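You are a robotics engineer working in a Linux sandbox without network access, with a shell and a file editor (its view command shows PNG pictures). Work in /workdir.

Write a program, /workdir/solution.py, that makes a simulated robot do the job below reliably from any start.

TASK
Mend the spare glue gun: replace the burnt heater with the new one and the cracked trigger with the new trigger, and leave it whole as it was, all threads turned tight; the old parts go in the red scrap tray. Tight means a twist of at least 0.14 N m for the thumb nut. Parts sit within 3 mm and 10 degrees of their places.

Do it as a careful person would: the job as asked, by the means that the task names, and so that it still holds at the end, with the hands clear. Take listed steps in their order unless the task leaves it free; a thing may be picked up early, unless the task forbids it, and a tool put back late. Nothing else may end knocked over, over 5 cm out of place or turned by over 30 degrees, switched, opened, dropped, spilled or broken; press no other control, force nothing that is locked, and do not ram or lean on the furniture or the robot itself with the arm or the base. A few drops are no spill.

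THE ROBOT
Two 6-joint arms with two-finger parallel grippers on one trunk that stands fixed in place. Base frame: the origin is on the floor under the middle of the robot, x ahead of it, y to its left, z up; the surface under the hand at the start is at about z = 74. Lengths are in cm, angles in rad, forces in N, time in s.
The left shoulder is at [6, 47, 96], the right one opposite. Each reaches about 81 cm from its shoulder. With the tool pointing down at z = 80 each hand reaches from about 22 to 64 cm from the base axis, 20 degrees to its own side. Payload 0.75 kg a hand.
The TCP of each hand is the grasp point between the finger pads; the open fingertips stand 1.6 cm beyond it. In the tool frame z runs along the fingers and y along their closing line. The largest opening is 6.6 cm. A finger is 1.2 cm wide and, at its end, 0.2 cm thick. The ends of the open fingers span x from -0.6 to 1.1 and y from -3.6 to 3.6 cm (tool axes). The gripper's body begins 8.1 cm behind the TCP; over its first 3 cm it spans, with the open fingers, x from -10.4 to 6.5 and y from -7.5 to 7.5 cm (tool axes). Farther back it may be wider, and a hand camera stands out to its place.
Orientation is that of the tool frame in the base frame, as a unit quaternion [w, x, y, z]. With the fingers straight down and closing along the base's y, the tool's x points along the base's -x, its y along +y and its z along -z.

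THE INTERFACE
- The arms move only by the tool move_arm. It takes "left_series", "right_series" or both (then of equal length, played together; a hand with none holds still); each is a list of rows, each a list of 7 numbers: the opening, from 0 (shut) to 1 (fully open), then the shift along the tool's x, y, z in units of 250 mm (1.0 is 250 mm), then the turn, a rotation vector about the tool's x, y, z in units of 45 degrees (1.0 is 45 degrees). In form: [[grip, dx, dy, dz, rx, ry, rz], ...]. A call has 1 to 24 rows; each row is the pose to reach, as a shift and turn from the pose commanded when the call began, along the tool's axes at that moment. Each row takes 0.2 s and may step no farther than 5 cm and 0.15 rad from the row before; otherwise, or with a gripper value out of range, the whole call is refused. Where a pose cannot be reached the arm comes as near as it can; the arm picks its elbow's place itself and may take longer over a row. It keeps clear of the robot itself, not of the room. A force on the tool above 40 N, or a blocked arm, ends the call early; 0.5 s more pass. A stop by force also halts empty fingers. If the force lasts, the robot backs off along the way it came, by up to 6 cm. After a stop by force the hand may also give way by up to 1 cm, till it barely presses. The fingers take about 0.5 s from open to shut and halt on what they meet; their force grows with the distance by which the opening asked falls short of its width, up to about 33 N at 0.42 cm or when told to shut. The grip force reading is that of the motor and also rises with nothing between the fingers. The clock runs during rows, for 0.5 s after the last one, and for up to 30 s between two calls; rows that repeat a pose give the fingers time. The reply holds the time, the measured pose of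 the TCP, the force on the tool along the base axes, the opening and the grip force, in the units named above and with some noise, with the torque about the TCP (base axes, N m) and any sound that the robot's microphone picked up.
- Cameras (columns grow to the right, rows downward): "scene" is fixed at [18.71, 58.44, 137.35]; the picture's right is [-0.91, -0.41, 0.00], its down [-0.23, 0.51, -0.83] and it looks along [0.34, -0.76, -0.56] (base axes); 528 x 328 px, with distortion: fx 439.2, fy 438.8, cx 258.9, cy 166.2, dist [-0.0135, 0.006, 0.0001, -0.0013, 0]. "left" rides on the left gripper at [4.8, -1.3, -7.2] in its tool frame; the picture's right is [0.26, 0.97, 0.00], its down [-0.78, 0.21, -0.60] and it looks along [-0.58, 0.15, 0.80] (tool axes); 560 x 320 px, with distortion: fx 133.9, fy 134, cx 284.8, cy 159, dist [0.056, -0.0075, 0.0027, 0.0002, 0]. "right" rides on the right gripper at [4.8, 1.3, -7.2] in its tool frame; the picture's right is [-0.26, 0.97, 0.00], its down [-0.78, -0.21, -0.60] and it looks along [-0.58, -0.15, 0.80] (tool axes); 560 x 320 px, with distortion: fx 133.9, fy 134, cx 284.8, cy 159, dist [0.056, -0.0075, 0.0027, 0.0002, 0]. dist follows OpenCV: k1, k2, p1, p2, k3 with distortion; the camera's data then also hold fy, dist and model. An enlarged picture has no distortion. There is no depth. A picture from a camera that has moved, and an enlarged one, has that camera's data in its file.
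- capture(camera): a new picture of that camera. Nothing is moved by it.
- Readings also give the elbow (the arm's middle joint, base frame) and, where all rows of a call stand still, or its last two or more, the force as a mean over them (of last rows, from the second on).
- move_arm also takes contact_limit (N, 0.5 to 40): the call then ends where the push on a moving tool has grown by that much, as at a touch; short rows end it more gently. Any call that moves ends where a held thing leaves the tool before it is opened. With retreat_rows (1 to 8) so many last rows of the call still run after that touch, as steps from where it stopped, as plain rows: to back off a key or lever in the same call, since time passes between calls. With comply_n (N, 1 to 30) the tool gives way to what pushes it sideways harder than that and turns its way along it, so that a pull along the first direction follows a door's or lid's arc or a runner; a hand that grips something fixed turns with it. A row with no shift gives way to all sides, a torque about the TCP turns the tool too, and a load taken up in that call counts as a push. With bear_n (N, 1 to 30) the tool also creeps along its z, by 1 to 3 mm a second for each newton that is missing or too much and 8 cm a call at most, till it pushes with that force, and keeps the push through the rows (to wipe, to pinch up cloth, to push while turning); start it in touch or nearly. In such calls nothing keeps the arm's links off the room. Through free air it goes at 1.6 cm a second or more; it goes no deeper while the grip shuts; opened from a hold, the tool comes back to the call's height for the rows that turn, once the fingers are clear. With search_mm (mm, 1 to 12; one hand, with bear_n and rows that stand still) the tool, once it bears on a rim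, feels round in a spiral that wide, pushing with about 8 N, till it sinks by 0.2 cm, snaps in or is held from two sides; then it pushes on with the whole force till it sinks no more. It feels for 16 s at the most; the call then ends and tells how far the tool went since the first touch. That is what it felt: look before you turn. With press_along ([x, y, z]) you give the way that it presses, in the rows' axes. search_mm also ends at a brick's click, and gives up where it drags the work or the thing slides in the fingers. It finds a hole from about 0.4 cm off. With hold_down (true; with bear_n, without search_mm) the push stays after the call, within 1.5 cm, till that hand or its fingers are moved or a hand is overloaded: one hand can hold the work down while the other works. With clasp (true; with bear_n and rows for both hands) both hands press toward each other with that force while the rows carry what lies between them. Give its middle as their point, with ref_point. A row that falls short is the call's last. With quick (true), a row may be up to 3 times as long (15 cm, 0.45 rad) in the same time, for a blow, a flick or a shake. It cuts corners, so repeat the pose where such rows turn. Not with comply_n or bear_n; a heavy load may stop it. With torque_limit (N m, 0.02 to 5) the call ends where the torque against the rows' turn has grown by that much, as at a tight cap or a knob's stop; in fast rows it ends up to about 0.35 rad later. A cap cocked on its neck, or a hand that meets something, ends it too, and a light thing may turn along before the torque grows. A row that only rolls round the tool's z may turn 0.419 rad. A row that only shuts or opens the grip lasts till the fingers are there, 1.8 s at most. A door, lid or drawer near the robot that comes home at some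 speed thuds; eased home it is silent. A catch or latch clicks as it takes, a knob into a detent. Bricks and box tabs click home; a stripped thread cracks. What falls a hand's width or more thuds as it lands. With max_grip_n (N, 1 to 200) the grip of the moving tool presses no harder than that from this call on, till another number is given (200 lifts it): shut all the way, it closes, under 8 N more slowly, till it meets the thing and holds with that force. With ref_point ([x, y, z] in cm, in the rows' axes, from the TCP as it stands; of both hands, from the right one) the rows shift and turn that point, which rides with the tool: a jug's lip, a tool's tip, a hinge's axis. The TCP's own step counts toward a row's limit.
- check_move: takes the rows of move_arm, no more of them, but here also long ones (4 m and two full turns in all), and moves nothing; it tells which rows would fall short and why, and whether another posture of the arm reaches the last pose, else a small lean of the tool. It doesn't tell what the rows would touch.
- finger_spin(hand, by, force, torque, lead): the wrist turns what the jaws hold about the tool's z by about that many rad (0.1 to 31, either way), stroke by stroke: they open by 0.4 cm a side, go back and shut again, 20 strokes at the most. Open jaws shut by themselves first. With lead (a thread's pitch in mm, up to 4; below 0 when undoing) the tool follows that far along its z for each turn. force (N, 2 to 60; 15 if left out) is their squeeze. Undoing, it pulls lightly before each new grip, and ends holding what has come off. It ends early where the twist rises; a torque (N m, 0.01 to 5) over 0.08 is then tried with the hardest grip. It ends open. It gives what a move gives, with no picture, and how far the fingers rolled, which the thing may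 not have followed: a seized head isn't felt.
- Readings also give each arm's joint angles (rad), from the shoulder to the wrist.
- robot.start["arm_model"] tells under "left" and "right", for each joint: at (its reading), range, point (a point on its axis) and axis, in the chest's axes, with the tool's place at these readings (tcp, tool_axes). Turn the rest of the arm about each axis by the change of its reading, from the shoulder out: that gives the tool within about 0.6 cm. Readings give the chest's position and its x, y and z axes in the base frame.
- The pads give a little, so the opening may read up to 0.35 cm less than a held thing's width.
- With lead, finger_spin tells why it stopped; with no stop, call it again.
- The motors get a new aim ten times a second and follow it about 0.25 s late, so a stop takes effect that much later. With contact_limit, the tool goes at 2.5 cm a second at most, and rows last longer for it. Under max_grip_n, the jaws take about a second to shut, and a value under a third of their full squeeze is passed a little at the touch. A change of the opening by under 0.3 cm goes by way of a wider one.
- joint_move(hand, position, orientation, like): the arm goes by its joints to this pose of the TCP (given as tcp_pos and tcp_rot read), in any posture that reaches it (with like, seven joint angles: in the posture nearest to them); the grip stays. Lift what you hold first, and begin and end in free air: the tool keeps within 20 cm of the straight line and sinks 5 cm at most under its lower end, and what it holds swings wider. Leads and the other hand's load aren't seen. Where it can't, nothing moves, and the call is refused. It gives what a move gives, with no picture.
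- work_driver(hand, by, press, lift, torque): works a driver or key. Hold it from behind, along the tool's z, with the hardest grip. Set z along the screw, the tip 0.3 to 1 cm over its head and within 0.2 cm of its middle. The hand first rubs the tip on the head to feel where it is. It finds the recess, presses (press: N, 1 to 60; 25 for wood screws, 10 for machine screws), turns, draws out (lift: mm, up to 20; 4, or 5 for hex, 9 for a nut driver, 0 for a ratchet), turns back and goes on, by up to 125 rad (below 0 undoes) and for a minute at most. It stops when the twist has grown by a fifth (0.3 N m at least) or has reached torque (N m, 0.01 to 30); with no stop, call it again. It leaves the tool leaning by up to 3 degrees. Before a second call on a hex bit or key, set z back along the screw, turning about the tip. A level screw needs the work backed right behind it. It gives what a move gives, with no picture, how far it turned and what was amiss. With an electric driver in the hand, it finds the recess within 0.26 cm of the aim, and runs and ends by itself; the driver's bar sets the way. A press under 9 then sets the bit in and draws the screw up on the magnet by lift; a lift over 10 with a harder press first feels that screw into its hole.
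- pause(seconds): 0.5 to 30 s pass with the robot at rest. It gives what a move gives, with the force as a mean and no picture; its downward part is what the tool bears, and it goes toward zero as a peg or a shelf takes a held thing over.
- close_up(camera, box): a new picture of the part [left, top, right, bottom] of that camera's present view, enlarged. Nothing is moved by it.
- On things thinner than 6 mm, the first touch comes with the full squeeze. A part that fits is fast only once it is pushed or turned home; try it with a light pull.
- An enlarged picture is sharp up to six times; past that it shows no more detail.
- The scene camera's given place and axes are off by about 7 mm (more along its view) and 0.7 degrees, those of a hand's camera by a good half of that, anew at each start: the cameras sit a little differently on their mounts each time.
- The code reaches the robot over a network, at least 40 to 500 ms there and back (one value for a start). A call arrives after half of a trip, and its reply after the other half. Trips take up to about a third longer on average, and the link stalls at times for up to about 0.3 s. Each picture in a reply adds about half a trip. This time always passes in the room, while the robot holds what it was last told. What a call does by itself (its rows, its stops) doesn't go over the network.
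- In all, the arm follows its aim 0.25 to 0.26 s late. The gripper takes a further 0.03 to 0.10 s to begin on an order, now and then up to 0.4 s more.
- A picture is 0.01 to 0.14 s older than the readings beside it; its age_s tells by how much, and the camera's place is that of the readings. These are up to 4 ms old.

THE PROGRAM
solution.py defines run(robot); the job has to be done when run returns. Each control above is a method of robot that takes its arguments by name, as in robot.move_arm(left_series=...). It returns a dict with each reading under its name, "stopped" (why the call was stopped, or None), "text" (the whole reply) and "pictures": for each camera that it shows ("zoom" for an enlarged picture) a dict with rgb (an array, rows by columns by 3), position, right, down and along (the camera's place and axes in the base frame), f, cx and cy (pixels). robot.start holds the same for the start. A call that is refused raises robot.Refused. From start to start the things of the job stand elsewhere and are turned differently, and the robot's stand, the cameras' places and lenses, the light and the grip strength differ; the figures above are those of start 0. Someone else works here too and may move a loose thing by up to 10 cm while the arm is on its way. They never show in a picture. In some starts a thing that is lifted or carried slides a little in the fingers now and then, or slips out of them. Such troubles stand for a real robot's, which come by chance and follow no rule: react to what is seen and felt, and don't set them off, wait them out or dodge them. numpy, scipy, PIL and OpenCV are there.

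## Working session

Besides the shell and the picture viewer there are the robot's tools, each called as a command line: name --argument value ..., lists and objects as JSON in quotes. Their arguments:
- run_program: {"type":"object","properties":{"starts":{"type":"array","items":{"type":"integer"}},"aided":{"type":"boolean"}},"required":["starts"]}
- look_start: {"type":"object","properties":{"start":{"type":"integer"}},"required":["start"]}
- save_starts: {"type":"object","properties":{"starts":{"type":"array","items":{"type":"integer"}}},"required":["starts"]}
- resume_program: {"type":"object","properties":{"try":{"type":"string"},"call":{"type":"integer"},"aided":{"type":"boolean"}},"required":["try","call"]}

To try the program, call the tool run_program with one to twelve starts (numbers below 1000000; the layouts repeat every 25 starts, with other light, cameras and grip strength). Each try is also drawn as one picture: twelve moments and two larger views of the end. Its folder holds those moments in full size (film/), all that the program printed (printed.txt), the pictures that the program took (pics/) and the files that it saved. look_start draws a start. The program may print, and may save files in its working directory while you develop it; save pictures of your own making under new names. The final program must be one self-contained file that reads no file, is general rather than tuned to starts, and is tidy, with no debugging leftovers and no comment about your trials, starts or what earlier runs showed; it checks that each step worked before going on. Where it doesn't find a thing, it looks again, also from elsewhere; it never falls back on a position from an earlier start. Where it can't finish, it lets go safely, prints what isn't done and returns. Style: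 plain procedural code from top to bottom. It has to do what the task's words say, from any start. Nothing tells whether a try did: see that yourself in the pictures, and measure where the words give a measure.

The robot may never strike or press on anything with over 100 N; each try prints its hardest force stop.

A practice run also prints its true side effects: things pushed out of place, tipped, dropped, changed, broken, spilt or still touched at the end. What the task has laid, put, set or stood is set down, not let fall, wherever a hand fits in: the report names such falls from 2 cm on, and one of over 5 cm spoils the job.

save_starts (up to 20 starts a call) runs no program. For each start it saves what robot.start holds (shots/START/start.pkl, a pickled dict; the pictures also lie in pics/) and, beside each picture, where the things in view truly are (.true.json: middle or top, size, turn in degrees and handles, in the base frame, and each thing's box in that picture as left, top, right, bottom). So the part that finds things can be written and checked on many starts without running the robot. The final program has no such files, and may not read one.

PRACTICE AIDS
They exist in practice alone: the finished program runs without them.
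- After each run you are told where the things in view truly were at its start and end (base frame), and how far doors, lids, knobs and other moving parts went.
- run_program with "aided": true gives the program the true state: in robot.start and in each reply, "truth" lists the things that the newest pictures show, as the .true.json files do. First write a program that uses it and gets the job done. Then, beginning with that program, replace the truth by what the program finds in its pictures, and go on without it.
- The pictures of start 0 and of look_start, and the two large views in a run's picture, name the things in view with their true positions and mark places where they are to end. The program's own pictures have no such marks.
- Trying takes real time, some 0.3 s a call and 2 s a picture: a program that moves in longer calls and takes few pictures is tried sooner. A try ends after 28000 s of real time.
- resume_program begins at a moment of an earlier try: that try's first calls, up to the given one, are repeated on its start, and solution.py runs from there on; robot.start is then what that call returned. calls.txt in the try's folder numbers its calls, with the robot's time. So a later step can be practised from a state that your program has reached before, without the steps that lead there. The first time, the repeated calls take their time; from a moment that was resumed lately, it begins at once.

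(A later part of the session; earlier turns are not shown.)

View /workdir/runs/025_start0/film.png

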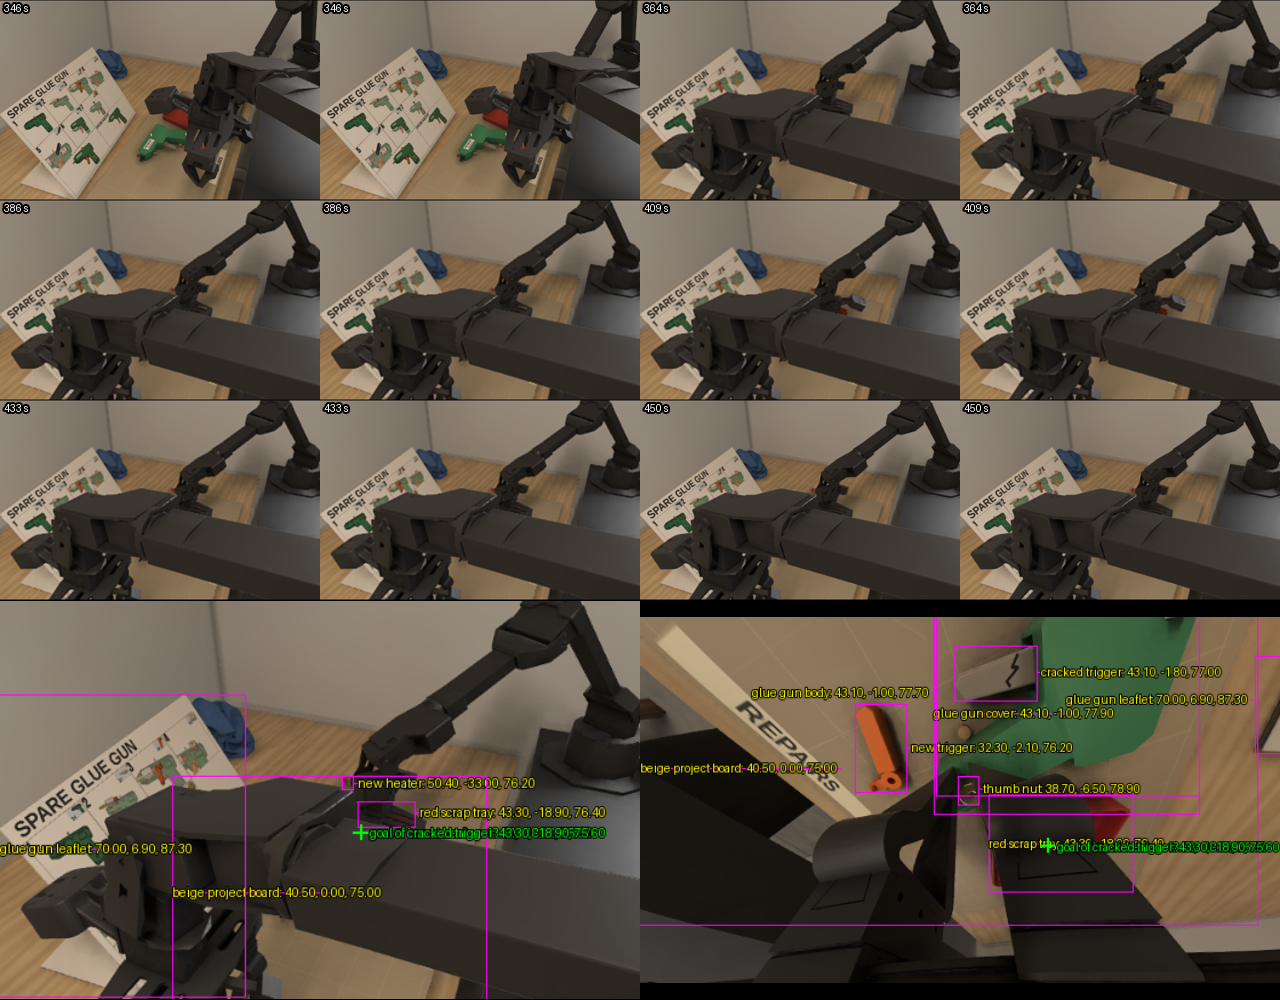

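```bash
cd /workdir && wc -l src/*.py tools/dev.py solution.py && cat src/a_geom.py src/d_arm.py
```

```text
  174 src/a_geom.py
  191 src/b_fit.py
   60 src/c_shapes.py
  361 src/d_arm.py
  257 src/e_see.py
  342 src/f_carry.py
  171 src/g_nuts.py
   35 src/h_job.py
   72 tools/dev.py
   20 solution.py
 1683 total
import cv2
import numpy as np
from scipy.optimize import least_squares
from scipy.spatial import cKDTree
from scipy.spatial.transform import Rotation

# ---------------------------------------------------------------- poses (4 x 4 matrices, cm)

inv = np.linalg.inv
norm = np.linalg.norm


def pose(p=(0, 0, 0), R=np.eye(3)):
    M = np.eye(4)
    M[:3, :3], M[:3, 3] = R, p
    return M


def rot(v):
    return cv2.Rodrigues(np.asarray(v, float))[0]


def rotvec(R):
    return Rotation.from_matrix(R[:3, :3]).as_rotvec()


def flat(x=0.0, y=0.0, z=0.0, yaw=0.0):
    """A level pose; yaw is in degrees."""
    return pose((x, y, z), rot([0, 0, np.radians(yaw)]))


def yaw_of(M):
    return np.degrees(np.arctan2(M[1, 0] - M[0, 1], M[0, 0] + M[1, 1]))


def tilt_of(M):
    return np.degrees(np.arccos(np.clip(M[2, 2], -1, 1)))


def wrap(degrees):
    return (degrees + 180) % 360 - 180


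def apply(M, points):
    return np.asarray(points, float) @ M[:3, :3].T + M[:3, 3]


def unit(v):
    return v / np.maximum(norm(v, axis=-1, keepdims=True), 1e-12)


def heading(degrees):
    return np.array([np.cos(np.radians(degrees)), np.sin(np.radians(degrees)), 0])


def raised(M, height):
    return pose((0, 0, height)) @ M


def about(point, R):
    """The turn R about a point."""
    point = np.asarray(point, float)
    return pose(point - R @ point, R)


# ---------------------------------------------------------------- shapes made of edges and faces

def ring(r, x=0.0, y=0.0, n=24):
    a = np.arange(n) * 2 * np.pi / n
    return np.c_[x + r * np.cos(a), y + r * np.sin(a)]


def arc(r, x, y, first, last, n):
    a = np.radians(np.linspace(first, last, n))
    return np.c_[x + r * np.cos(a), y + r * np.sin(a)]


def rect(x0, x1, y0, y1):
    return np.array([[x0, y0], [x1, y0], [x1, y1], [x0, y1]], float)


def level(outline, z):
    return np.c_[np.asarray(outline, float), np.full(len(outline), float(z))]


def cross2(a, b):
    return a[..., 0] * b[..., 1] - a[..., 1] * b[..., 0]


def triangles_of(outline):
    """Index triples that tile an anticlockwise outline."""
    left, out = list(range(len(outline))), []
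    while len(left) > 3:
        for k in range(len(left)):
            ear = [left[k - 1], left[k], left[(k + 1) % len(left)]]
            t, rest = outline[ear], outline[[i for i in left if i not in ear]]
            inside = np.all([cross2(t[(j + 1) % 3] - t[j], rest - t[j]) > 1e-9 for j in range(3)], 0)
            if cross2(t[1] - t[0], t[2] - t[1]) >= 0 and not inside.any():
                break
        out.append(ear)
        left.pop(k)
    return out + [left]


def loft(*levels, skip=()):
    """A solid through anticlockwise outlines, lowest first. The outlines in skip give no edges.

    An edge row holds both ends, the normals of its two faces and whether it is sharp;
    an edge that is not sharp shows only where it lies on the silhouette."""
    P = np.array(levels, float)
    Q = np.roll(P, -1, 1)
    n = P.shape[1]
    side = unit(np.cross(Q[1:] - P[:-1], P[1:] - Q[:-1]))
    faces = np.concatenate([np.tile([0, 0, -1.0], (1, n, 1)), side, np.tile([0, 0, 1.0], (1, n, 1))])
    keep = [k for k in range(len(P)) if k not in skip]
    rims = np.concatenate([P, Q, faces[:-1], faces[1:]], 2)[keep].reshape(-1, 12)
    ribs = np.concatenate([P[:-1], P[1:], np.roll(side, 1, 1), side], 2).reshape(-1, 12)
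    edges = np.vstack([rims, ribs])
    edges = np.c_[edges, (edges[:, 6:9] * edges[:, 9:12]).sum(1) < 0.8]
    tris = [np.stack([P[:-1], Q[:-1], Q[1:]], 2).reshape(-1, 3, 3), np.stack([P[:-1], Q[1:], P[1:]], 2).reshape(-1, 3, 3),
            P[-1][triangles_of(P[-1, :, :2])], P[0][triangles_of(P[0, :, :2])][:, ::-1]]
    return {"edges": edges, "tris": np.vstack(tris)}


def prism(outline, z0, z1, skip=()):
    return loft(level(outline, z0), level(outline, z1), skip=skip)


def lathe(profile, x=0.0, y=0.0, n=24, skip=()):
    return loft(*[level(ring(r, x, y, n), z) for r, z in profile], skip=skip)


def wall(line, thickness, height):
    """A wall to the left of an open line."""
    n = unit(np.diff(line, axis=0))[:, ::-1] * [-1, 1]
    a, b = np.vstack([n[:1], n]), np.vstack([n, n[-1:]])
    inner = line + thickness * (a + b) / (1 + (a * b).sum(1, keepdims=True))
    return prism(np.vstack([line, inner[::-1]]), 0, height, skip=(0,))


def mark(outline, z):
    """A closed line on a level face."""
    P = level(outline, z)
    return {"edges": np.c_[P, np.roll(P, -1, 0), np.tile([0, 0, 1, 0, 0, 1, 1], (len(P), 1))], "tris": np.zeros((0, 3, 3))}


def moved(shape, M):
    e, R = shape["edges"], M[:3, :3]
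    edges = np.c_[apply(M, e[:, :3]), apply(M, e[:, 3:6]), e[:, 6:9] @ R.T, e[:, 9:12] @ R.T, e[:, 12]]
    tris = apply(M, shape["tris"])
    return {"edges": edges, "tris": tris if np.linalg.det(R) > 0 else tris[:, ::-1]}


def join(*shapes):
    return {key: np.vstack([s[key] for s in shapes]) for key in ("edges", "tris")}


def bulk(shape):
    """A shape that only hides others."""
    return {"edges": shape["edges"][:0], "tris": shape["tris"]}


def dots_on(shape, spacing):
    """Points all over a shape's faces."""
    points = []
    for a, b, c in shape["tris"]:
        n = int(max(norm(b - a), norm(c - a), norm(c - b)) / spacing) + 1
        u, v = np.array([(i, j) for i in range(n + 1) for j in range(n + 1 - i)]).T[:, :, None] / n
        points.append(a + u * (b - a) + v * (c - a))
    points = np.vstack(points)
    points = points[np.argsort(-points[:, 2], kind="stable")]
    return points[np.unique(np.round(points / spacing), axis=0, return_index=True)[1]]


# ---------------------------------------------------------------- arms

JOINTS = [0, 1, 3, 4, 5, 6]
FULL_OPENING = 6.64
DOWN = np.diag([-1.0, 1.0, -1.0])
# Friction: by how much each joint's aim must lead it (rad) to turn it down and up its range, and the least turn worth asking for.
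LEAD = np.array([[-0.0027, -0.042, -0.012, -0.003, -0.0055, -0.004], [0.0027, -0.0075, 0.001, 0.003, 0.002, 0.004]])
LEAST_TURN = np.array([0.0005, 0.001, 0.0025, 0.0015, 0.0015, 0.004])
# The upward force that a hand reads when it has come down on something.
TOUCH = 4.5


class Trouble(Exception):
    """A step that could not be done."""


class Setback(Exception):
    """A try that went wrong and may be repeated."""


def square(axes):
    u, _, v = np.linalg.svd(np.array(axes, float).T)
    return u @ v


def new_hand(robot, name):
    """All that is known of one hand. Its joints and its pose are the readings, corrected by what the pictures show."""
    model, chest = robot.start["arm_model"][name], pose(robot.start["chest position"], square(robot.start["chest axes"]))
    hand = {"robot": robot, "name": name, "side": 1 if name == "left" else -1, "drift": np.zeros(6), "grip": 1.0, "sent grip": 1.0,
            "zero": np.array(model["at"])[JOINTS], "range": np.array(model["range"])[JOINTS],
            "axes": unit(np.array(model["axis"])[JOINTS]) @ chest[:3, :3].T, "points": apply(chest, np.array(model["point"])[JOINTS]),
            "home": chest @ pose(model["tcp"], square(model["tool_axes"])), "way": np.zeros(6),
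            "offsets": np.zeros(6), "base": np.eye(4), "trued": False, "resting": False, "holds": None}
    note(hand, robot.start)
    hand["aim"] = hand["read"]
    hand["lens"] = robot.start["pictures"][name]
    hand["mount"] = inv(hand["read"]) @ pose(hand["lens"]["position"], square([hand["lens"][axis] for axis in ("right", "down", "along")]))
    return hand


def locate(hand, read):
    q = inverse(hand, hand["base"] @ read, hand["angles"])
    hand["read"], hand["joints"] = read, (hand["angles"] if q is None else q) + hand["offsets"]
    hand["at"] = forward(hand, hand["joints"])[0]


def note(hand, reply):
    name = hand["name"]
    w, x, y, z = reply[name + "_tcp_rot"]
    hand["angles"] = np.array(reply[name + "_joint angles"])[JOINTS]
    hand["opening"], hand["push"] = reply[name + "_opening"], reply[name + "_contact_force"][2]
    locate(hand, pose(reply[name + "_tcp_pos"], Rotation.from_quat([x, y, z, w]).as_matrix()))
    if reply["stopped"]:
        hand["aim"] = hand["read"]
    thing = hand["holds"]
    if thing:
        thing["pose"] = hand["at"] @ thing["held"]
        if hand["opening"] < 0.55 * thing["width"] or "left the tool" in (reply["stopped"] or ""):
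            hand["holds"], thing["lost"] = None, True
            raise Setback("the %s slipped out of the fingers" % thing["name"])
    return reply


def forward(hand, q):
    """The tool's pose at these joint angles, and its rates of change with them."""
    M, lines = hand["base"], []
    for axis, point, turn in zip(hand["axes"], hand["points"], q - hand["zero"]):
        lines.append((M[:3, :3] @ axis, M[:3, :3] @ point + M[:3, 3]))
        M = M @ about(point, rot(axis * turn))
    M = M @ hand["home"]
    axes, points = np.array(lines).transpose(1, 0, 2)
    return M, np.c_[np.cross(axes, M[:3, 3] - points), axes].T


def ways(turns, share=1.0):
    return np.sign(turns) * (np.abs(turns) > share * LEAST_TURN)


def lead(hand, way):
    return hand["drift"] + LEAD.mean(0) + way * (LEAD[1] - LEAD[0]) / 2


def aim_for(hand, q, way):
    """The pose to command so that the joints, turning these ways (-1, 0 or 1), come to rest at q."""
    return inv(hand["base"]) @ forward(hand, q - hand["offsets"] + lead(hand, way))[0]


def inverse(hand, target, q):
    """The joint angles near q that reach a pose, or None."""
    for _ in range(25):
        M, J = forward(hand, q)
        miss = np.r_[target[:3, 3] - M[:3, 3], rotvec(target[:3, :3] @ M[:3, :3].T)]
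        if np.abs(miss).max() < 1e-4:
            return q
        step = np.linalg.lstsq(J, miss, rcond=None)[0]
        q = q + step * min(1.0, 0.6 / np.abs(step).max())
        q[2] = max(q[2], 0.25)
    return None


def turn_between(a, b, axis):
    """The turn about an axis that takes a toward b."""
    across = axis[[1, 2, 0]] * a[[2, 0, 1]] - axis[[2, 0, 1]] * a[[1, 2, 0]]
    return np.arctan2(across @ b, a @ b - (a @ axis) * (b @ axis))


def posture(hand, target):
    """The usual joint angles (elbow up, forearm unrolled) for a pose, or None where it is out of reach."""
    axes, (shoulder, elbow, wrist) = hand["axes"], hand["points"][[1, 2, 4]]
    change = inv(hand["base"]) @ target @ inv(hand["home"])
    upper, fore, reach = elbow - shoulder, wrist - elbow, apply(change, wrist) - shoulder
    bend = (reach @ reach - upper @ upper - fore @ fore) / (2 * norm(upper) * norm(fore))
    if abs(bend) > 0.98:
        return None
    turns = np.zeros(6)
    turns[0] = turn_between(upper + fore, reach, axes[0])
    bent = turn_between(upper, fore, axes[2])
    turns[2] = np.sign(bent) * np.arccos(bend) - bent
    swing, bending = rot(axes[0] * turns[0]), rot(axes[2] * turns[2])
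    turns[1] = turn_between(upper + bending @ fore, swing.T @ reach, axes[1])
    rest = (swing @ rot(axes[1] * turns[1]) @ bending).T @ change[:3, :3]
    bent = turn_between(axes[3], axes[5], axes[4])
    turns[4] = np.sign(bent) * np.arccos(np.clip(axes[3] @ rest @ axes[5], -1, 1)) - bent
    bending = rot(axes[4] * turns[4])
    turns[3] = turn_between(bending @ axes[5], rest @ axes[5], axes[3])
    turns[5] = turn_between(axes[4], (rot(axes[3] * turns[3]) @ bending).T @ rest @ axes[4], axes[5])
    return (hand["zero"] + turns + np.pi) % (2 * np.pi) - np.pi


def margin(hand, target):
    """How far (rad) the joints are from the ends of their useful ranges at a pose; below 0 if out of reach."""
    q = posture(hand, target)
    if q is None:
        return -1.0
    (low, high), q = hand["range"].T, q - hand["offsets"]
    return min((high - q).min() - 0.05, (q - low).min() - 0.05, (q[2] - 0.45) / 2, (q[4] - 0.3) / 2, 1.3 - abs(q[3]))


def between(A, B, share):
    return pose(A[:3, 3] + share * (B[:3, 3] - A[:3, 3]), A[:3, :3] @ rot(share * rotvec(inv(A) @ B)))


def play(hand, aims, **options):
    """Sends a list of aims, one a row. Returns the last reply."""
    last = hand["aim"]
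    steps, hand["sent grip"] = [last] if hand["grip"] != hand["sent grip"] or not aims else [], hand["grip"]
    for aim in aims:
        D = inv(last) @ aim
        only_rolls = norm(D[:3, 3]) + norm(D[:2, 2]) < 1e-6
        count = int(max(norm(D[:3, 3]) / 4.8, norm(rotvec(D)) / (0.41 if only_rolls else 0.145))) + 1
        steps += [between(last, aim, (k + 1) / count) for k in range(count)]
        last = aim
    for first in range(0, len(steps), 24):
        shifts = [inv(hand["aim"]) @ aim for aim in steps[first:first + 24]]
        rows = [[float(v) for v in (hand["grip"], *D[:3, 3] / 25, *rotvec(D) / (np.pi / 4))] for D in shifts]
        hand["aim"] = steps[first:first + 24][-1]
        reply = note(hand, hand["robot"].move_arm(**{hand["name"] + "_series": rows}, **options))
        if reply["stopped"]:
            break
    return reply


def follow(hand, poses, bearing_down=False, **options):
    """Moves the tool through poses, each joint's aim leading it by its friction. Bearing down, the shoulder never lifts."""
    path = [hand["joints"]]
    for M in poses:
        path.append(inverse(hand, M, path[-1]))
        if path[-1] is None:
            raise Setback("a place is out of the %s hand's reach" % hand["name"])
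    aims = []
    for before, q in zip(path, path[1:]):
        way = ways(q - before, 1 / len(poses))
        way[1] = max(way[1], 0.5) if bearing_down else way[1]
        if not aims and way[1] != hand["way"][1]:
            aims.append(aim_for(hand, before, 0.8 * way))
        aims.append(aim_for(hand, q, way))
    reply = play(hand, aims + aims[-1:], **options)
    hand["way"] = way
    return reply


def move(hand, target, step=3.0, **options):
    """Moves the tool in a straight line to a pose."""
    D = inv(hand["at"]) @ target
    count = int(max(norm(D[:3, 3]) / step, norm(rotvec(D)) / 0.13)) + 1
    return follow(hand, [between(hand["at"], target, (k + 1) / count) for k in range(count)], **options)


def learn(hand, before, aimed):
    """Corrects the leads by those that the joints show after a move through free air."""
    shown, way = aimed - hand["joints"], ways(hand["joints"] - before, 1.5)
    expected = np.where(way != 0, lead(hand, way), np.clip(shown, lead(hand, -1), lead(hand, 1)))
    hand["drift"] = np.clip(hand["drift"] + 0.5 * np.clip(shown - expected, -0.016, 0.016), -0.03, 0.03)


def aim_joints(hand, q, way, free):
    before, aimed, aim = hand["joints"], q + lead(hand, way), aim_for(hand, q, way)
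    x, y, z, w = Rotation.from_matrix(aim[:3, :3]).as_quat()
    like = np.insert(aimed - hand["offsets"], 2, 0)
    hand["way"] = way
    try:
        reply = hand["robot"].joint_move(hand=hand["name"], position=aim[:3, 3].tolist(), orientation=[w, x, y, z], like=like.tolist())
    except hand["robot"].Refused:
        return play(hand, [aim, aim])
    hand["aim"] = aim
    note(hand, reply)
    if free and not reply["stopped"] and hand["push"] < TOUCH:
        learn(hand, before, aimed)
    return reply


def glide(hand, target, free=True, straight=False):
    """A short, exact move. A straight one first takes up the shoulder's friction; a free one teaches the leads."""
    goal = inverse(hand, target, hand["joints"])
    if goal is None:
        raise Setback("a place is out of the %s hand's reach" % hand["name"])
    way = ways(goal - hand["joints"])
    if straight and way[1] and way[1] != hand["way"][1]:
        aim_joints(hand, hand["joints"], 0.7 * way * (np.arange(6) == 1), False)
    return aim_joints(hand, goal, way, free)


def miss_of(hand, target):
    """How far the fingertips are beside, and above, where they would be with the tool at a pose."""
    miss = apply(hand["at"], (0, 0, TIP)) - apply(target, (0, 0, TIP))
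    return norm(miss[:2]), miss[2]


def settle(hand, target, beside, above, tries):
    """Glides until the readings show a pose within these limits. Returns whether they do."""
    for attempt in range(tries + 1):
        miss = miss_of(hand, target)
        if miss[0] < beside and abs(miss[1]) < above and norm(rotvec(inv(hand["at"]) @ target)) < 0.012 + 0.1 * beside:
            return True
        if attempt == tries or (attempt and hand["push"] > 2 * TOUCH):
            return False
        glide(hand, target)


def lowest(hand, M):
    """The height of the lowest point of the fingertips and of what they hold, with the tool at M."""
    tips = level(rect(-0.2, 0.9, -hand["opening"] / 2, hand["opening"] / 2), TIP)
    points = np.vstack([tips, apply(hand["holds"]["held"], hand["holds"]["dots"])]) if hand["holds"] else tips
    return apply(M, points)[:, 2].min()


def at_height(hand, M, height):
    """The pose M, raised if need be so that nothing of the hand or its load is below a height."""
    return raised(M, max(0.0, height - lowest(hand, M)))


def travel(hand, target):
    """Goes to a pose through free air, the joints turning evenly and the lowest point rising or sinking evenly."""
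    goal = posture(hand, target)
    goal = None if goal is None else inverse(hand, target, goal)
    if goal is None:
        raise Setback("a place is out of the %s hand's reach" % hand["name"])
    start, aims, hand["drift"] = hand["joints"].copy(), [], 0.5 * hand["drift"]
    heights = lowest(hand, hand["at"]), lowest(hand, target)
    roll = np.degrees(goal[5] - start[5] - goal[0] + start[0])
    if abs(roll) > 30 and abs(start[5] + np.radians(roll)) < 3.0 and tilt_of(hand["at"]) > (178 if hand["holds"] else 168):
        count = int(abs(roll) / 23) + 1
        aims = [hand["aim"] @ flat(yaw=roll * (k + 1) / count) for k in range(count)]
        start[5] += np.radians(roll)
    D = inv(forward(hand, start)[0]) @ target
    count = int(max(norm(D[:3, 3]) / 4.0, norm(rotvec(D)) / 0.125, abs(goal[5] - start[5]) / 0.3)) + 1
    before = start
    for share in np.arange(1, count + 1) / count:
        q = start + (goal - start) * share
        M = forward(hand, q)[0]
        levelled = inverse(hand, raised(M, heights[0] + share * (heights[1] - heights[0]) - lowest(hand, M)), q)
        q = q if levelled is None else levelled
        way, before = ways(q - before, 1 / count), q
        aims.append(aim_for(hand, q, way))
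    reply = play(hand, aims + aims[-1:])
    hand["way"] = way
    if reply["stopped"]:
        raise Setback("the %s hand was stopped on its way" % hand["name"])


def ask_opening(hand, width):
    """The fingers go to this opening before the next move."""
    hand["grip"] = float(np.clip(width / FULL_OPENING, 0, 1))


def set_opening(hand, width, **options):
    ask_opening(hand, width)
    return play(hand, [], **options)


def tool_down(yaw, lean=0.0, toward=0.0):
    """The tool's axes, pointing down with the camera on the side opposite to yaw, and leaning in a direction (degrees)."""
    a = np.radians(toward)
    return rot(np.radians(lean) * np.array([np.sin(a), -np.cos(a), 0])) @ rot([0, 0, np.radians(yaw)]) @ DOWN


def distance(hand, point):
    return norm(np.asarray(point)[:2] - hand["points"][1, :2])


def bearing(hand, point):
    d = np.asarray(point)[:2] - hand["points"][1, :2]
    return np.degrees(np.arctan2(d[1], d[0]))


# ---------------------------------------------------------------- hand cameras

def finger_triangles(opening):
    return np.vstack([moved(FINGER_BULK, pose((0, s * opening / 2, 0), np.diag([1, s, 1.0])))["tris"] for s in (1, -1)])


def placed(hand, pic):
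    """Adds to a picture of a hand camera where the tool, the camera and the fingers are."""
    pic["tool"], pic["pose"] = hand["at"], hand["at"] @ hand["mount"]
    pic["fingers"] = apply(inv(hand["mount"]), finger_triangles(hand["opening"]))
    return pic


def close_view(hand, points):
    """An enlarged picture that just holds these points."""
    height, width = hand["lens"]["rgb"].shape[:2]
    uv = pixels(hand["lens"], apply(inv(hand["at"] @ hand["mount"]), points))
    low, high = np.clip(uv.min(0), 0, (width, height)), np.clip(uv.max(0), 0, (width, height))
    half = np.array([width, height]) / 2 * np.clip(((high - low) / (width, height)).max(), 1 / 6, 0.7)
    middle = np.clip((low + high) / 2, half, (width, height) - half)
    box = [int(round(v)) for v in (*(middle - half), *(middle + half))]
    return placed(hand, hand["robot"].close_up(camera=hand["name"], box=box)["pictures"]["zoom"])


def around(point, radius):
    return np.asarray(point) + radius * np.vstack([np.eye(3), -np.eye(3)])


def find_mount(hand):
    """Finds where the camera truly sits, from the open fingers in its picture."""
    pair = join(*[moved(FINGER, pose((0, s * hand["opening"] / 2, 0), np.diag([1, s, 1.0]))) for s in (1, -1)])
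    pic = close_view(hand, apply(hand["at"], [(x, y, z) for x in (-1.5, 1.5) for y in (-4.6, 4.6) for z in (0, 2.4)]))
    pic["fingers"] = pic["fingers"][:0]
    tries = [fit([pic], pair, pic["tool"] @ pose((0, 0, z)), (0.6, 0.6, 0.6, 0.3, 0.3, 0.3), span=1.2, reach=16) for z in (-0.3, 0.4, 1.1)]
    tool, score = max(tries, key=lambda t: t[1])
    if score > 0.55:
        hand["mount"] = inv(tool) @ pic["pose"]
    return score > 0.55


def true_up(hand, views, guess, height):
    """Finds the joints' offsets and the camera's place from views (joint angles, pose in the camera's axes) of a level thing near a height.

    Returns the thing's pose and how far the views still disagree (cm)."""
    def misses(x):
        thing, mount = inv(flat(*x[12:])), nudged(np.eye(4), x[6:12]) @ hand["mount"]
        gaps = [thing @ forward(hand, q + x[:6])[0] @ mount @ seen for q, seen in views]
        gaps = [np.r_[D[:3, 3] / 0.04, rotvec(D) / 0.003] for D in gaps]
        return np.r_[np.concatenate(gaps), x[:6] / [0.002, 0.05, 0.05, 0.05, 0.05, 0.05], x[6:12] / [0.05, 0.03, 0.15, 0.005, 0.005, 0.005],
                     (x[14] - height) / 0.15]

    result = least_squares(misses, np.r_[np.zeros(12), guess[:3, 3], yaw_of(guess)], x_scale="jac", loss="soft_l1", f_scale=2.0)
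    hand["offsets"] = hand["offsets"] + result.x[:6]
    hand["mount"] = nudged(np.eye(4), result.x[6:12]) @ hand["mount"]
    locate(hand, hand["read"])
    return flat(*result.x[12:]), 0.04 * np.sqrt(np.mean(result.fun[:6 * len(views)] ** 2))
```

```bash
cd /workdir && cat src/g_nuts.py src/h_job.py tools/dev.py solution.py
```

```text
# ---------------------------------------------------------------- thumb nuts

# The thread's pitch (cm) and length (degrees); the grips (N) to run a nut and to tighten it.
PITCH, THREAD = 0.08, 2160
LIGHT, FIRM = 10, 24
# The twist to be read on a tight nut (N m): the 0.14 asked for, and the joints' friction, which shows in the reading.
TIGHT = 0.14 + 0.06
# A far nut is turned with the tool leaning out to it. Leans, and how far the hand then turns to either side (degrees).
STROKES = ((0, 150), (10, 75), (15, 70), (20, 65), (25, 60), (30, 55), (30, 45), (32, 35))


def nut_grip(hand, nut, turn, lean):
    """The tool's pose on a nut, turned so far from the arm's own heading. An upright tool has its axis on the nut's."""
    foot = nut["pose"][:3, 3]
    yaw = bearing(hand, foot) + turn
    return pose(foot + (0, 0, 0.38 + 0.2 * np.sin(np.radians(lean))), tool_down(yaw, lean, yaw)) @ pose((-0.5 if lean else 0, 0, -TIP))


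def turn_of(hand, nut, lean):
    """How far the tool is turned from the arm's own heading."""
    return wrap(yaw_of(hand["at"] @ inv(nut_grip(hand, nut, 0, lean))))


def stroke_for(job, nut):
    """The hand that turns a nut best, its lean, and its turn to either side."""
    for lean, sweep in STROKES:
        for hand in sorted(job["hands"], key=lambda hand: hand["resting"]):
            if all(margin(hand, nut_grip(hand, nut, turn, lean)) > 0 for turn in (-sweep, 0, sweep)):
                return hand, lean, sweep
    raise Trouble("no hand can turn the %s" % nut["name"])


def height_of(job, nut):
    return (inv(job["gun"]["pose"]) @ nut["pose"])[2, 3]


def see_nut(hand, job, nut):
    """Corrects the gun's pose and the height of a nut on its stud. Returns whether the nut was seen."""
    gun = job["gun"]
    pic = close_view(hand, around(nut["pose"][:3, 3], 4.5))
    if not see_gun(job, pic):
        raise Setback("the gun doesn't show under the %s" % nut["name"])
    M, score = fit([pic], NUT, gun["pose"] @ flat(*nut["stud"], height_of(job, nut)), (0.02, 0.02, 0.3, 0.1, 0.1, 0.1), reach=14)
    print("   nut", (inv(gun["pose"]) @ M)[:3, 3].round(3), round(score, 2))  # DEV
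    if score > 0.38:
        nut["pose"] = gun["pose"] @ flat(*nut["stud"], (inv(gun["pose"]) @ M)[2, 3])
    return score > 0.38


def come_to_nut(hand, job, nut, lean):
    """Puts the open fingers round a nut on its stud."""
    take_turn(hand, job)
    ask_opening(hand, nut["width"] + SPARE)
    if miss_of(hand, nut_grip(hand, nut, 0, lean))[0] > 1.5:
        rise(hand, job, 5.4)
        travel(hand, at_height(hand, nut_grip(hand, nut, 0, lean), job["floor"] + 6.5))
    turn = turn_of(hand, nut, lean)
    glide(hand, raised(nut_grip(hand, nut, turn, lean), 2.0))
    see_nut(hand, job, nut)
    settle(hand, raised(nut_grip(hand, nut, turn, lean), 1.4), 0.2, 0.35, 3)
    glide(hand, nut_grip(hand, nut, turn, lean), straight=True)


def turn_to(hand, nut, turn, lean, lift=0.0, step=None, **options):
    """Turns the tool about a nut's axis to a heading, and raises it or lets it bear down by a little."""
    angle = turn - turn_of(hand, nut, lean)
    count = int(abs(angle) / (step or (7.9 if lean else 23.2))) + 1
    shares = np.arange(1, count + 1) / count
    if lean:
        arc = [raised(about(nut["pose"][:3, 3], rot([0, 0, np.radians(angle * s)])) @ hand["at"], lift * min(1, 4 * s)) for s in shares]
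        return follow(hand, arc, bearing_down=lift <= 0, **options)
    aim = hand["aim"]
    if lift < 0:
        hand["way"] = np.where(np.arange(6) == 1, 1, hand["way"])
        aim = aim_for(hand, inverse(hand, raised(hand["at"], lift), hand["joints"]), hand["way"])
    return play(hand, [aim] * (lift < 0) + [aim @ flat(yaw=-angle * s) for s in shares], **options)


def stroke(hand, job, nut, first, last, lean, force, lift=0.0):
    """Takes a new grip on a nut at one heading and turns it to another. Returns how far the fingers turned."""
    ask_opening(hand, nut["width"] + SPARE)
    turn_to(hand, nut, first, lean, 0.1)
    seen = see_nut(hand, job, nut)
    grip = nut_grip(hand, nut, first, lean)
    if not settle(hand, grip, 0.2, 0.2, 0) and not settle(hand, grip, 0.13, 0.2, 3) and not settle(hand, grip, 0.35, 0.35, 2):
        raise Setback("the fingers don't get round the %s" % nut["name"])
    ask_opening(hand, 0)
    before = miss_of(hand, grip)  # DEV
    turn_to(hand, nut, last, lean, lift, max_grip_n=force)
    print("   stroke", np.round(before, 2), np.round(miss_of(hand, nut_grip(hand, nut, last, lean)), 2), hand["opening"], hand["push"], job_clock(job))  # DEV
    if hand["opening"] < 1.4:
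        nut["lost"] = not seen
        raise Setback("the fingers missed the %s" % nut["name"])
    return turn_of(hand, nut, lean) - first


def comes_off(hand, job, nut):
    """Lifts a gripped nut a little. Where the gun comes along, puts both back and returns False."""
    gun, start = job["gun"], hand["at"]
    nut["pose"] = gun["pose"] @ flat(*nut["stud"], NUT_FREE)
    take_hold(hand, nut)
    lift_out(hand, nut["entry"])
    pic, shape = close_view(hand, around(nut["pose"][:3, 3], 4.5)), outside_of(job, gun)[0]
    stayed, followed = [fit([pic], shape, M @ gun["pose"], (0.3, 0.3, 0.05, tilt, tilt, 1), 0.4, 1, [(NUT, nut["pose"])])[1]
                        for M, tilt in ((np.eye(4), 0.2), (hand["at"] @ inv(start), 1.5))]
    print("   stayed", stayed, "followed", followed)  # DEV
    if followed > stayed + 0.05:
        glide(hand, start, free=False, straight=True)
        hand["holds"], nut["on"] = None, gun
    return hand["holds"] is nut


def undo(job, nut):
    """Turns a nut off its stud and ends holding it."""
    if nut["lost"]:
        return
    hand, lean, sweep = stroke_for(job, nut)
    come_to_nut(hand, job, nut, lean)
    for _ in range(THREAD // sweep):
        turned = stroke(hand, job, nut, -sweep, sweep, lean, FIRM if nut["left"] > THREAD - 100 else LIGHT)
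        nut.setdefault("tight", height_of(job, nut))
        left = THREAD - (height_of(job, nut) - nut["tight"]) / PITCH * 360
        nut["left"] = max(nut["left"], left - 400) - turned
        if nut["left"] < -200:
            if comes_off(hand, job, nut):
                return
            nut["left"] = 100
    raise Trouble("the %s doesn't come off" % nut["name"])


def twist(hand):
    """The torque with which the hand turns clockwise, seen from above."""
    readings = [note(hand, hand["robot"].pause(seconds=0.5))[hand["name"] + "_moment"][2] for _ in range(4)]
    print("   twist", readings)  # DEV
    return np.mean(readings)


def tighten(hand, job, nut, lean):
    """Turns a nut on in small steps with a firm grip, which slips long before the thread would strip. Returns the greatest twist."""
    stroke(hand, job, nut, 35, 30, lean, FIRM)
    most = 0.0
    for turn in range(24, -37, -6):
        reply = turn_to(hand, nut, turn, lean)
        print("   step", turn, reply[hand["name"] + "_moment"][2], hand["opening"])  # DEV
        if reply[hand["name"] + "_moment"][2] > max(most, TIGHT) - 0.04:
            most = max(most, twist(hand))
        if most > TIGHT + 0.05:
            break
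    return most


def do_up(job, nut):
    """Sets a nut on its stud, runs it down the thread and tightens it."""
    if nut["lost"] or nut["on"] is not job["gun"]:
        bring(job, nut, lambda: seats_for(job, nut, flat(*nut["stud"], NUT_FREE)))
        nut["left"] = THREAD
    hand, lean, sweep = stroke_for(job, nut)
    come_to_nut(hand, job, nut, lean)
    for _ in range(THREAD // sweep):
        if nut["left"] > -30:
            starting = height_of(job, nut) > nut["tight"] + 0.38
            turned = stroke(hand, job, nut, sweep, -sweep, lean, LIGHT, -0.3 if starting else 0.0)
            nut["left"] = 0.75 * nut["left"] + 0.25 * (height_of(job, nut) - nut["tight"]) / PITCH * 360 + turned
            print("   left", round(nut["left"]))  # DEV
        elif tighten(hand, job, nut, lean) > TIGHT:
            set_opening(hand, nut["width"] + SPARE)
            rise(hand, job, 6)
            return
        else:
            nut["left"] = 0
    raise Trouble("the %s doesn't get tight" % nut["name"])
# ---------------------------------------------------------------- the job

BENCH, BOARD = 74.0, 1.2


def new_job(robot):
    job = {"hands": [new_hand(robot, "left"), new_hand(robot, "right")], "things": [], "overviews": {}, "blocked": [],
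           "floor": BENCH + BOARD, "squeeze": 15}
    job["gun"] = new_thing(job, "glue gun", "body")
    return job


def seats_for(job, thing, seat):
    return [(0, job["gun"], seat @ flat(yaw=turn)) for turn in thing["turns"]]


def park(job, thing):
    near = apply(job["gun"]["pose"], (-4, -12, 0) if thing["kind"] == "cover" else (10, 2, 0))
    bring(job, thing, lambda: on_board(job, thing, near))


def scrap(job, thing, tray):
    def places():
        if tray["lost"]:
            find(job, tray)
        inside = free_places(job, thing, tray, TRAY_ROOM, 0.7, thing["pose"][:3, 3], 0.7)
        return sorted([(cost * 0.2 - 0.6 * norm(middle_of(thing, seat)[:2]), anchor, seat) for cost, anchor, seat in inside], key=lambda place: place[0])

    bring(job, thing, places)


def link_seat(job, trigger, feeder):
    """The link's pose in the gun, with its eyes on the pins of the trigger and the feeder as they stand."""
    a, b = apply(inv(job["gun"]["pose"]), [apply(trigger["pose"], (*TRIGGER_PIN, 1.8)), apply(feeder["pose"], (0, 0, 1.8))])
    return flat(*(a + b)[:2] / 2, SEATS["link"][2, 3], np.degrees(np.arctan2(*(b - a)[1::-1])))
"""development harness: loads the sources, counts calls, logs pictures"""
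import sys,pickle,glob,json,time,os
sys.path.insert(0,'/workdir/tools')
exec(open('/workdir/tools/ba.py').read())
for _f in sorted(glob.glob('/workdir/src/[c-y]_*.py')): exec(compile(open(_f).read(),_f,'exec'))
PICS=[]
_placed=placed
def placed(hand,pic):
    pic=_placed(hand,pic); pic['hand']=hand['name']; pic['opening']=hand['opening']; PICS.append(pic); return pic
def dump(state=None):
    pickle.dump([{k:v for k,v in p.items() if k not in('tones','hues') and not isinstance(k,tuple)} for p in PICS],open('pics.pkl','wb'))
    if state is not None: pickle.dump(strip(state),open('state.pkl','wb'))
def strip(s):
    if isinstance(s,dict): return {k:strip(v) for k,v in s.items() if k not in('robot','tones')}
    if isinstance(s,(list,tuple)): return type(s)(strip(v) for v in s)
    return s
def brief(r):
    return ' | '.join(l for l in r['text'].split('\n') if not l.startswith(('left_','right_','chest')) and 'joints allow' not in l)
def ps(M): return f"{M[:3,3].round(2)} rv{np.degrees(rotvec(M)).round(1)}"
def lastrun(k=-1): return sorted(glob.glob('/workdir/runs/*'),key=lambda d:int(os.path.basename(d).split('_')[0]))[k]
def show(pic,items,scale=1,**kw):
    V=inv(pic['pose']); return draw(pic,[(s,V@M) for s,M in items],scale,[pic['fingers']],**kw)
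class Proxy:
    def __init__(s,robot,base=0,loud=False): s._r=robot; s.n=base; s.start=robot.start; s.Refused=robot.Refused; s.loud=loud; s.clock=0; s.last=None
    def __getattr__(s,k):
        f=getattr(s._r,k)
        def g(**kw):
            s.n+=1
            t=time.time(); c=s.clock; r=f(**kw); s.clock=r.get('clock',s.clock); s.last=r
            open('times.txt','a').write(f'{s.n} {k} sim {s.clock-c:.1f} real {time.time()-t:.1f} at {time.time()%10000:.0f} open {r.get("right_opening")}\n')
            if 'clock' in r:
                b=brief(r)
                if '|' in b or r['stopped']: print(f'   [{s.n}]',k,b,'STOP:' if r['stopped'] else '',r['stopped'] or '')
            return r
        return g
def ckpt(robot,name,state):
    pickle.dump(strip(state),open(f'ck_{name}.pkl','wb')); print(f'## checkpoint {name} at call {robot.n}, t={robot.clock}')
def restore(robot,run,name):
    st=pickle.load(open(glob.glob(f'/workdir/runs/{run}*/ck_{name}.pkl')[0],'rb'))
    for h in st['H'].values(): h.update(robot=robot,drift=np.zeros(6),push=0,way=np.zeros(6),resting=False,holds=None)
    return st
def job_clock(job): return getattr(job['hands'][0]['robot'],'clock',0)
def dv(job,thing): return ps(inv(job['gun']['pose'])@thing['pose'])
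def truth_of(robot,names=None):
    T=[t for t in robot.last.get('truth',[]) if 'centre' in t]
    return ' '.join(f"{t['name'][-9:]}{t['centre']}/{t['yaw']:.0f}"+(f"/t{t['tilt']}" if t['tilt'] else '') for t in T if (names is None or any(n in t['name'] for n in names)) and 'board' not in t['name'] and 'leaflet' not in t['name'])
def save(robot,name,job):
    hs=job['hands']; rb=hs[0]['robot']; ov=job['overviews']; job['overviews']={}
    for h in hs: h['robot']=None
    pickle.dump(job,open(f'ck_{name}.pkl','wb'))
    for h in hs: h['robot']=rb
    job['overviews']=ov
    print(f'## checkpoint {name} at call {robot.n}, t={robot.clock}')
def load(robot,run,name):
    job=pickle.load(open(glob.glob(f'/workdir/runs/{run}*/ck_{name}.pkl')[0],'rb'))
    for h in job['hands']: h['robot']=robot; h.setdefault('drift',np.zeros(6)); h.setdefault('push',0)
    for t in job['things']: t.update(KINDS[t['kind']],**({'colour':t['colour']} if 'colour' in t else {}))
    return job
def named(job,name): return [t for t in job['things'] if t['name']==name][0]
LOG=[]
_note=note
def note(hand,reply):
    if 'aim' not in hand: return _note(hand,reply)
    before=hand['joints']-hand['offsets']; aim=hand['aim']
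    try: return _note(hand,reply)
    finally:
        q=hand['joints']-hand['offsets']; qa=inverse(hand,hand['base']@aim,q); n=hand['name']
        LOG.append(dict(n=getattr(hand['robot'],'n',0),hand=n,before=before,q=q,aim=qa,way=np.array(hand['way']),drift=hand['drift'].copy(),holds=hand['holds'] and hand['holds']['name'],who=sys._getframe(1).f_code.co_name,
          force=reply[n+'_contact_force'],moment=reply[n+'_moment'],at=hand['at'],opening=hand['opening'],clock=reply['clock']))
_dump=dump
def dump(state=None):
    _dump(state); pickle.dump(LOG,open('log.pkl','wb'))
exec(open('/workdir/tools/dev.py').read())
def run(robot):
    robot=Proxy(robot,153)
    old=restore(robot,'015_start0','parked0'); L,R=old['H']['left'],old['H']['right']
    job={'hands':[L,R],'things':[],'overviews':{},'floor':old['gun'][2,3],'squeeze':15,'blocked':[]}
    gun=job['gun']=new_thing(job,'gun','body'); gun['pose']=flat(*old['gun'][:3,3],yaw_of(old['gun'])); gun['lost']=False
    cover=new_thing(job,'cover','cover',gun); link=new_thing(job,'link','link',gun); feeder=new_thing(job,'feeder','feeder',gun)
    oh=new_thing(job,'burnt heater','heater',gun,colour='dark',spot=(-.5,0,1.6),area=13); ot=new_thing(job,'cracked trigger','trigger',gun,colour=None)
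    tray=new_thing(job,'tray','tray'); nh=new_thing(job,'new heater','heater'); nt=new_thing(job,'new trigger','trigger')
    nuts=[new_thing(job,'nut'+'AB'[k],'nut',stud=STUDS[k],tight=2.93) for k in (0,1)]
    prev=load(robot,'020_start0','found')
    for t,o in zip(job['things'],prev['things']):
        if t['lost']: t.update(pose=o['pose'],lost=False)
    for n in nuts: n['pose']=flat(*n['pose'][:2,3],job['floor'])
    rest(L,job); glide(R,raised(R['at'],1))
    try:
        for n in nuts[::-1]:
            do_up(job,n); print(truth_of(robot,['nut','body'])); save(robot,n['name'],job)
    except (Trouble,Setback) as e: print('TROUBLE',e)
    finally: dump()
```

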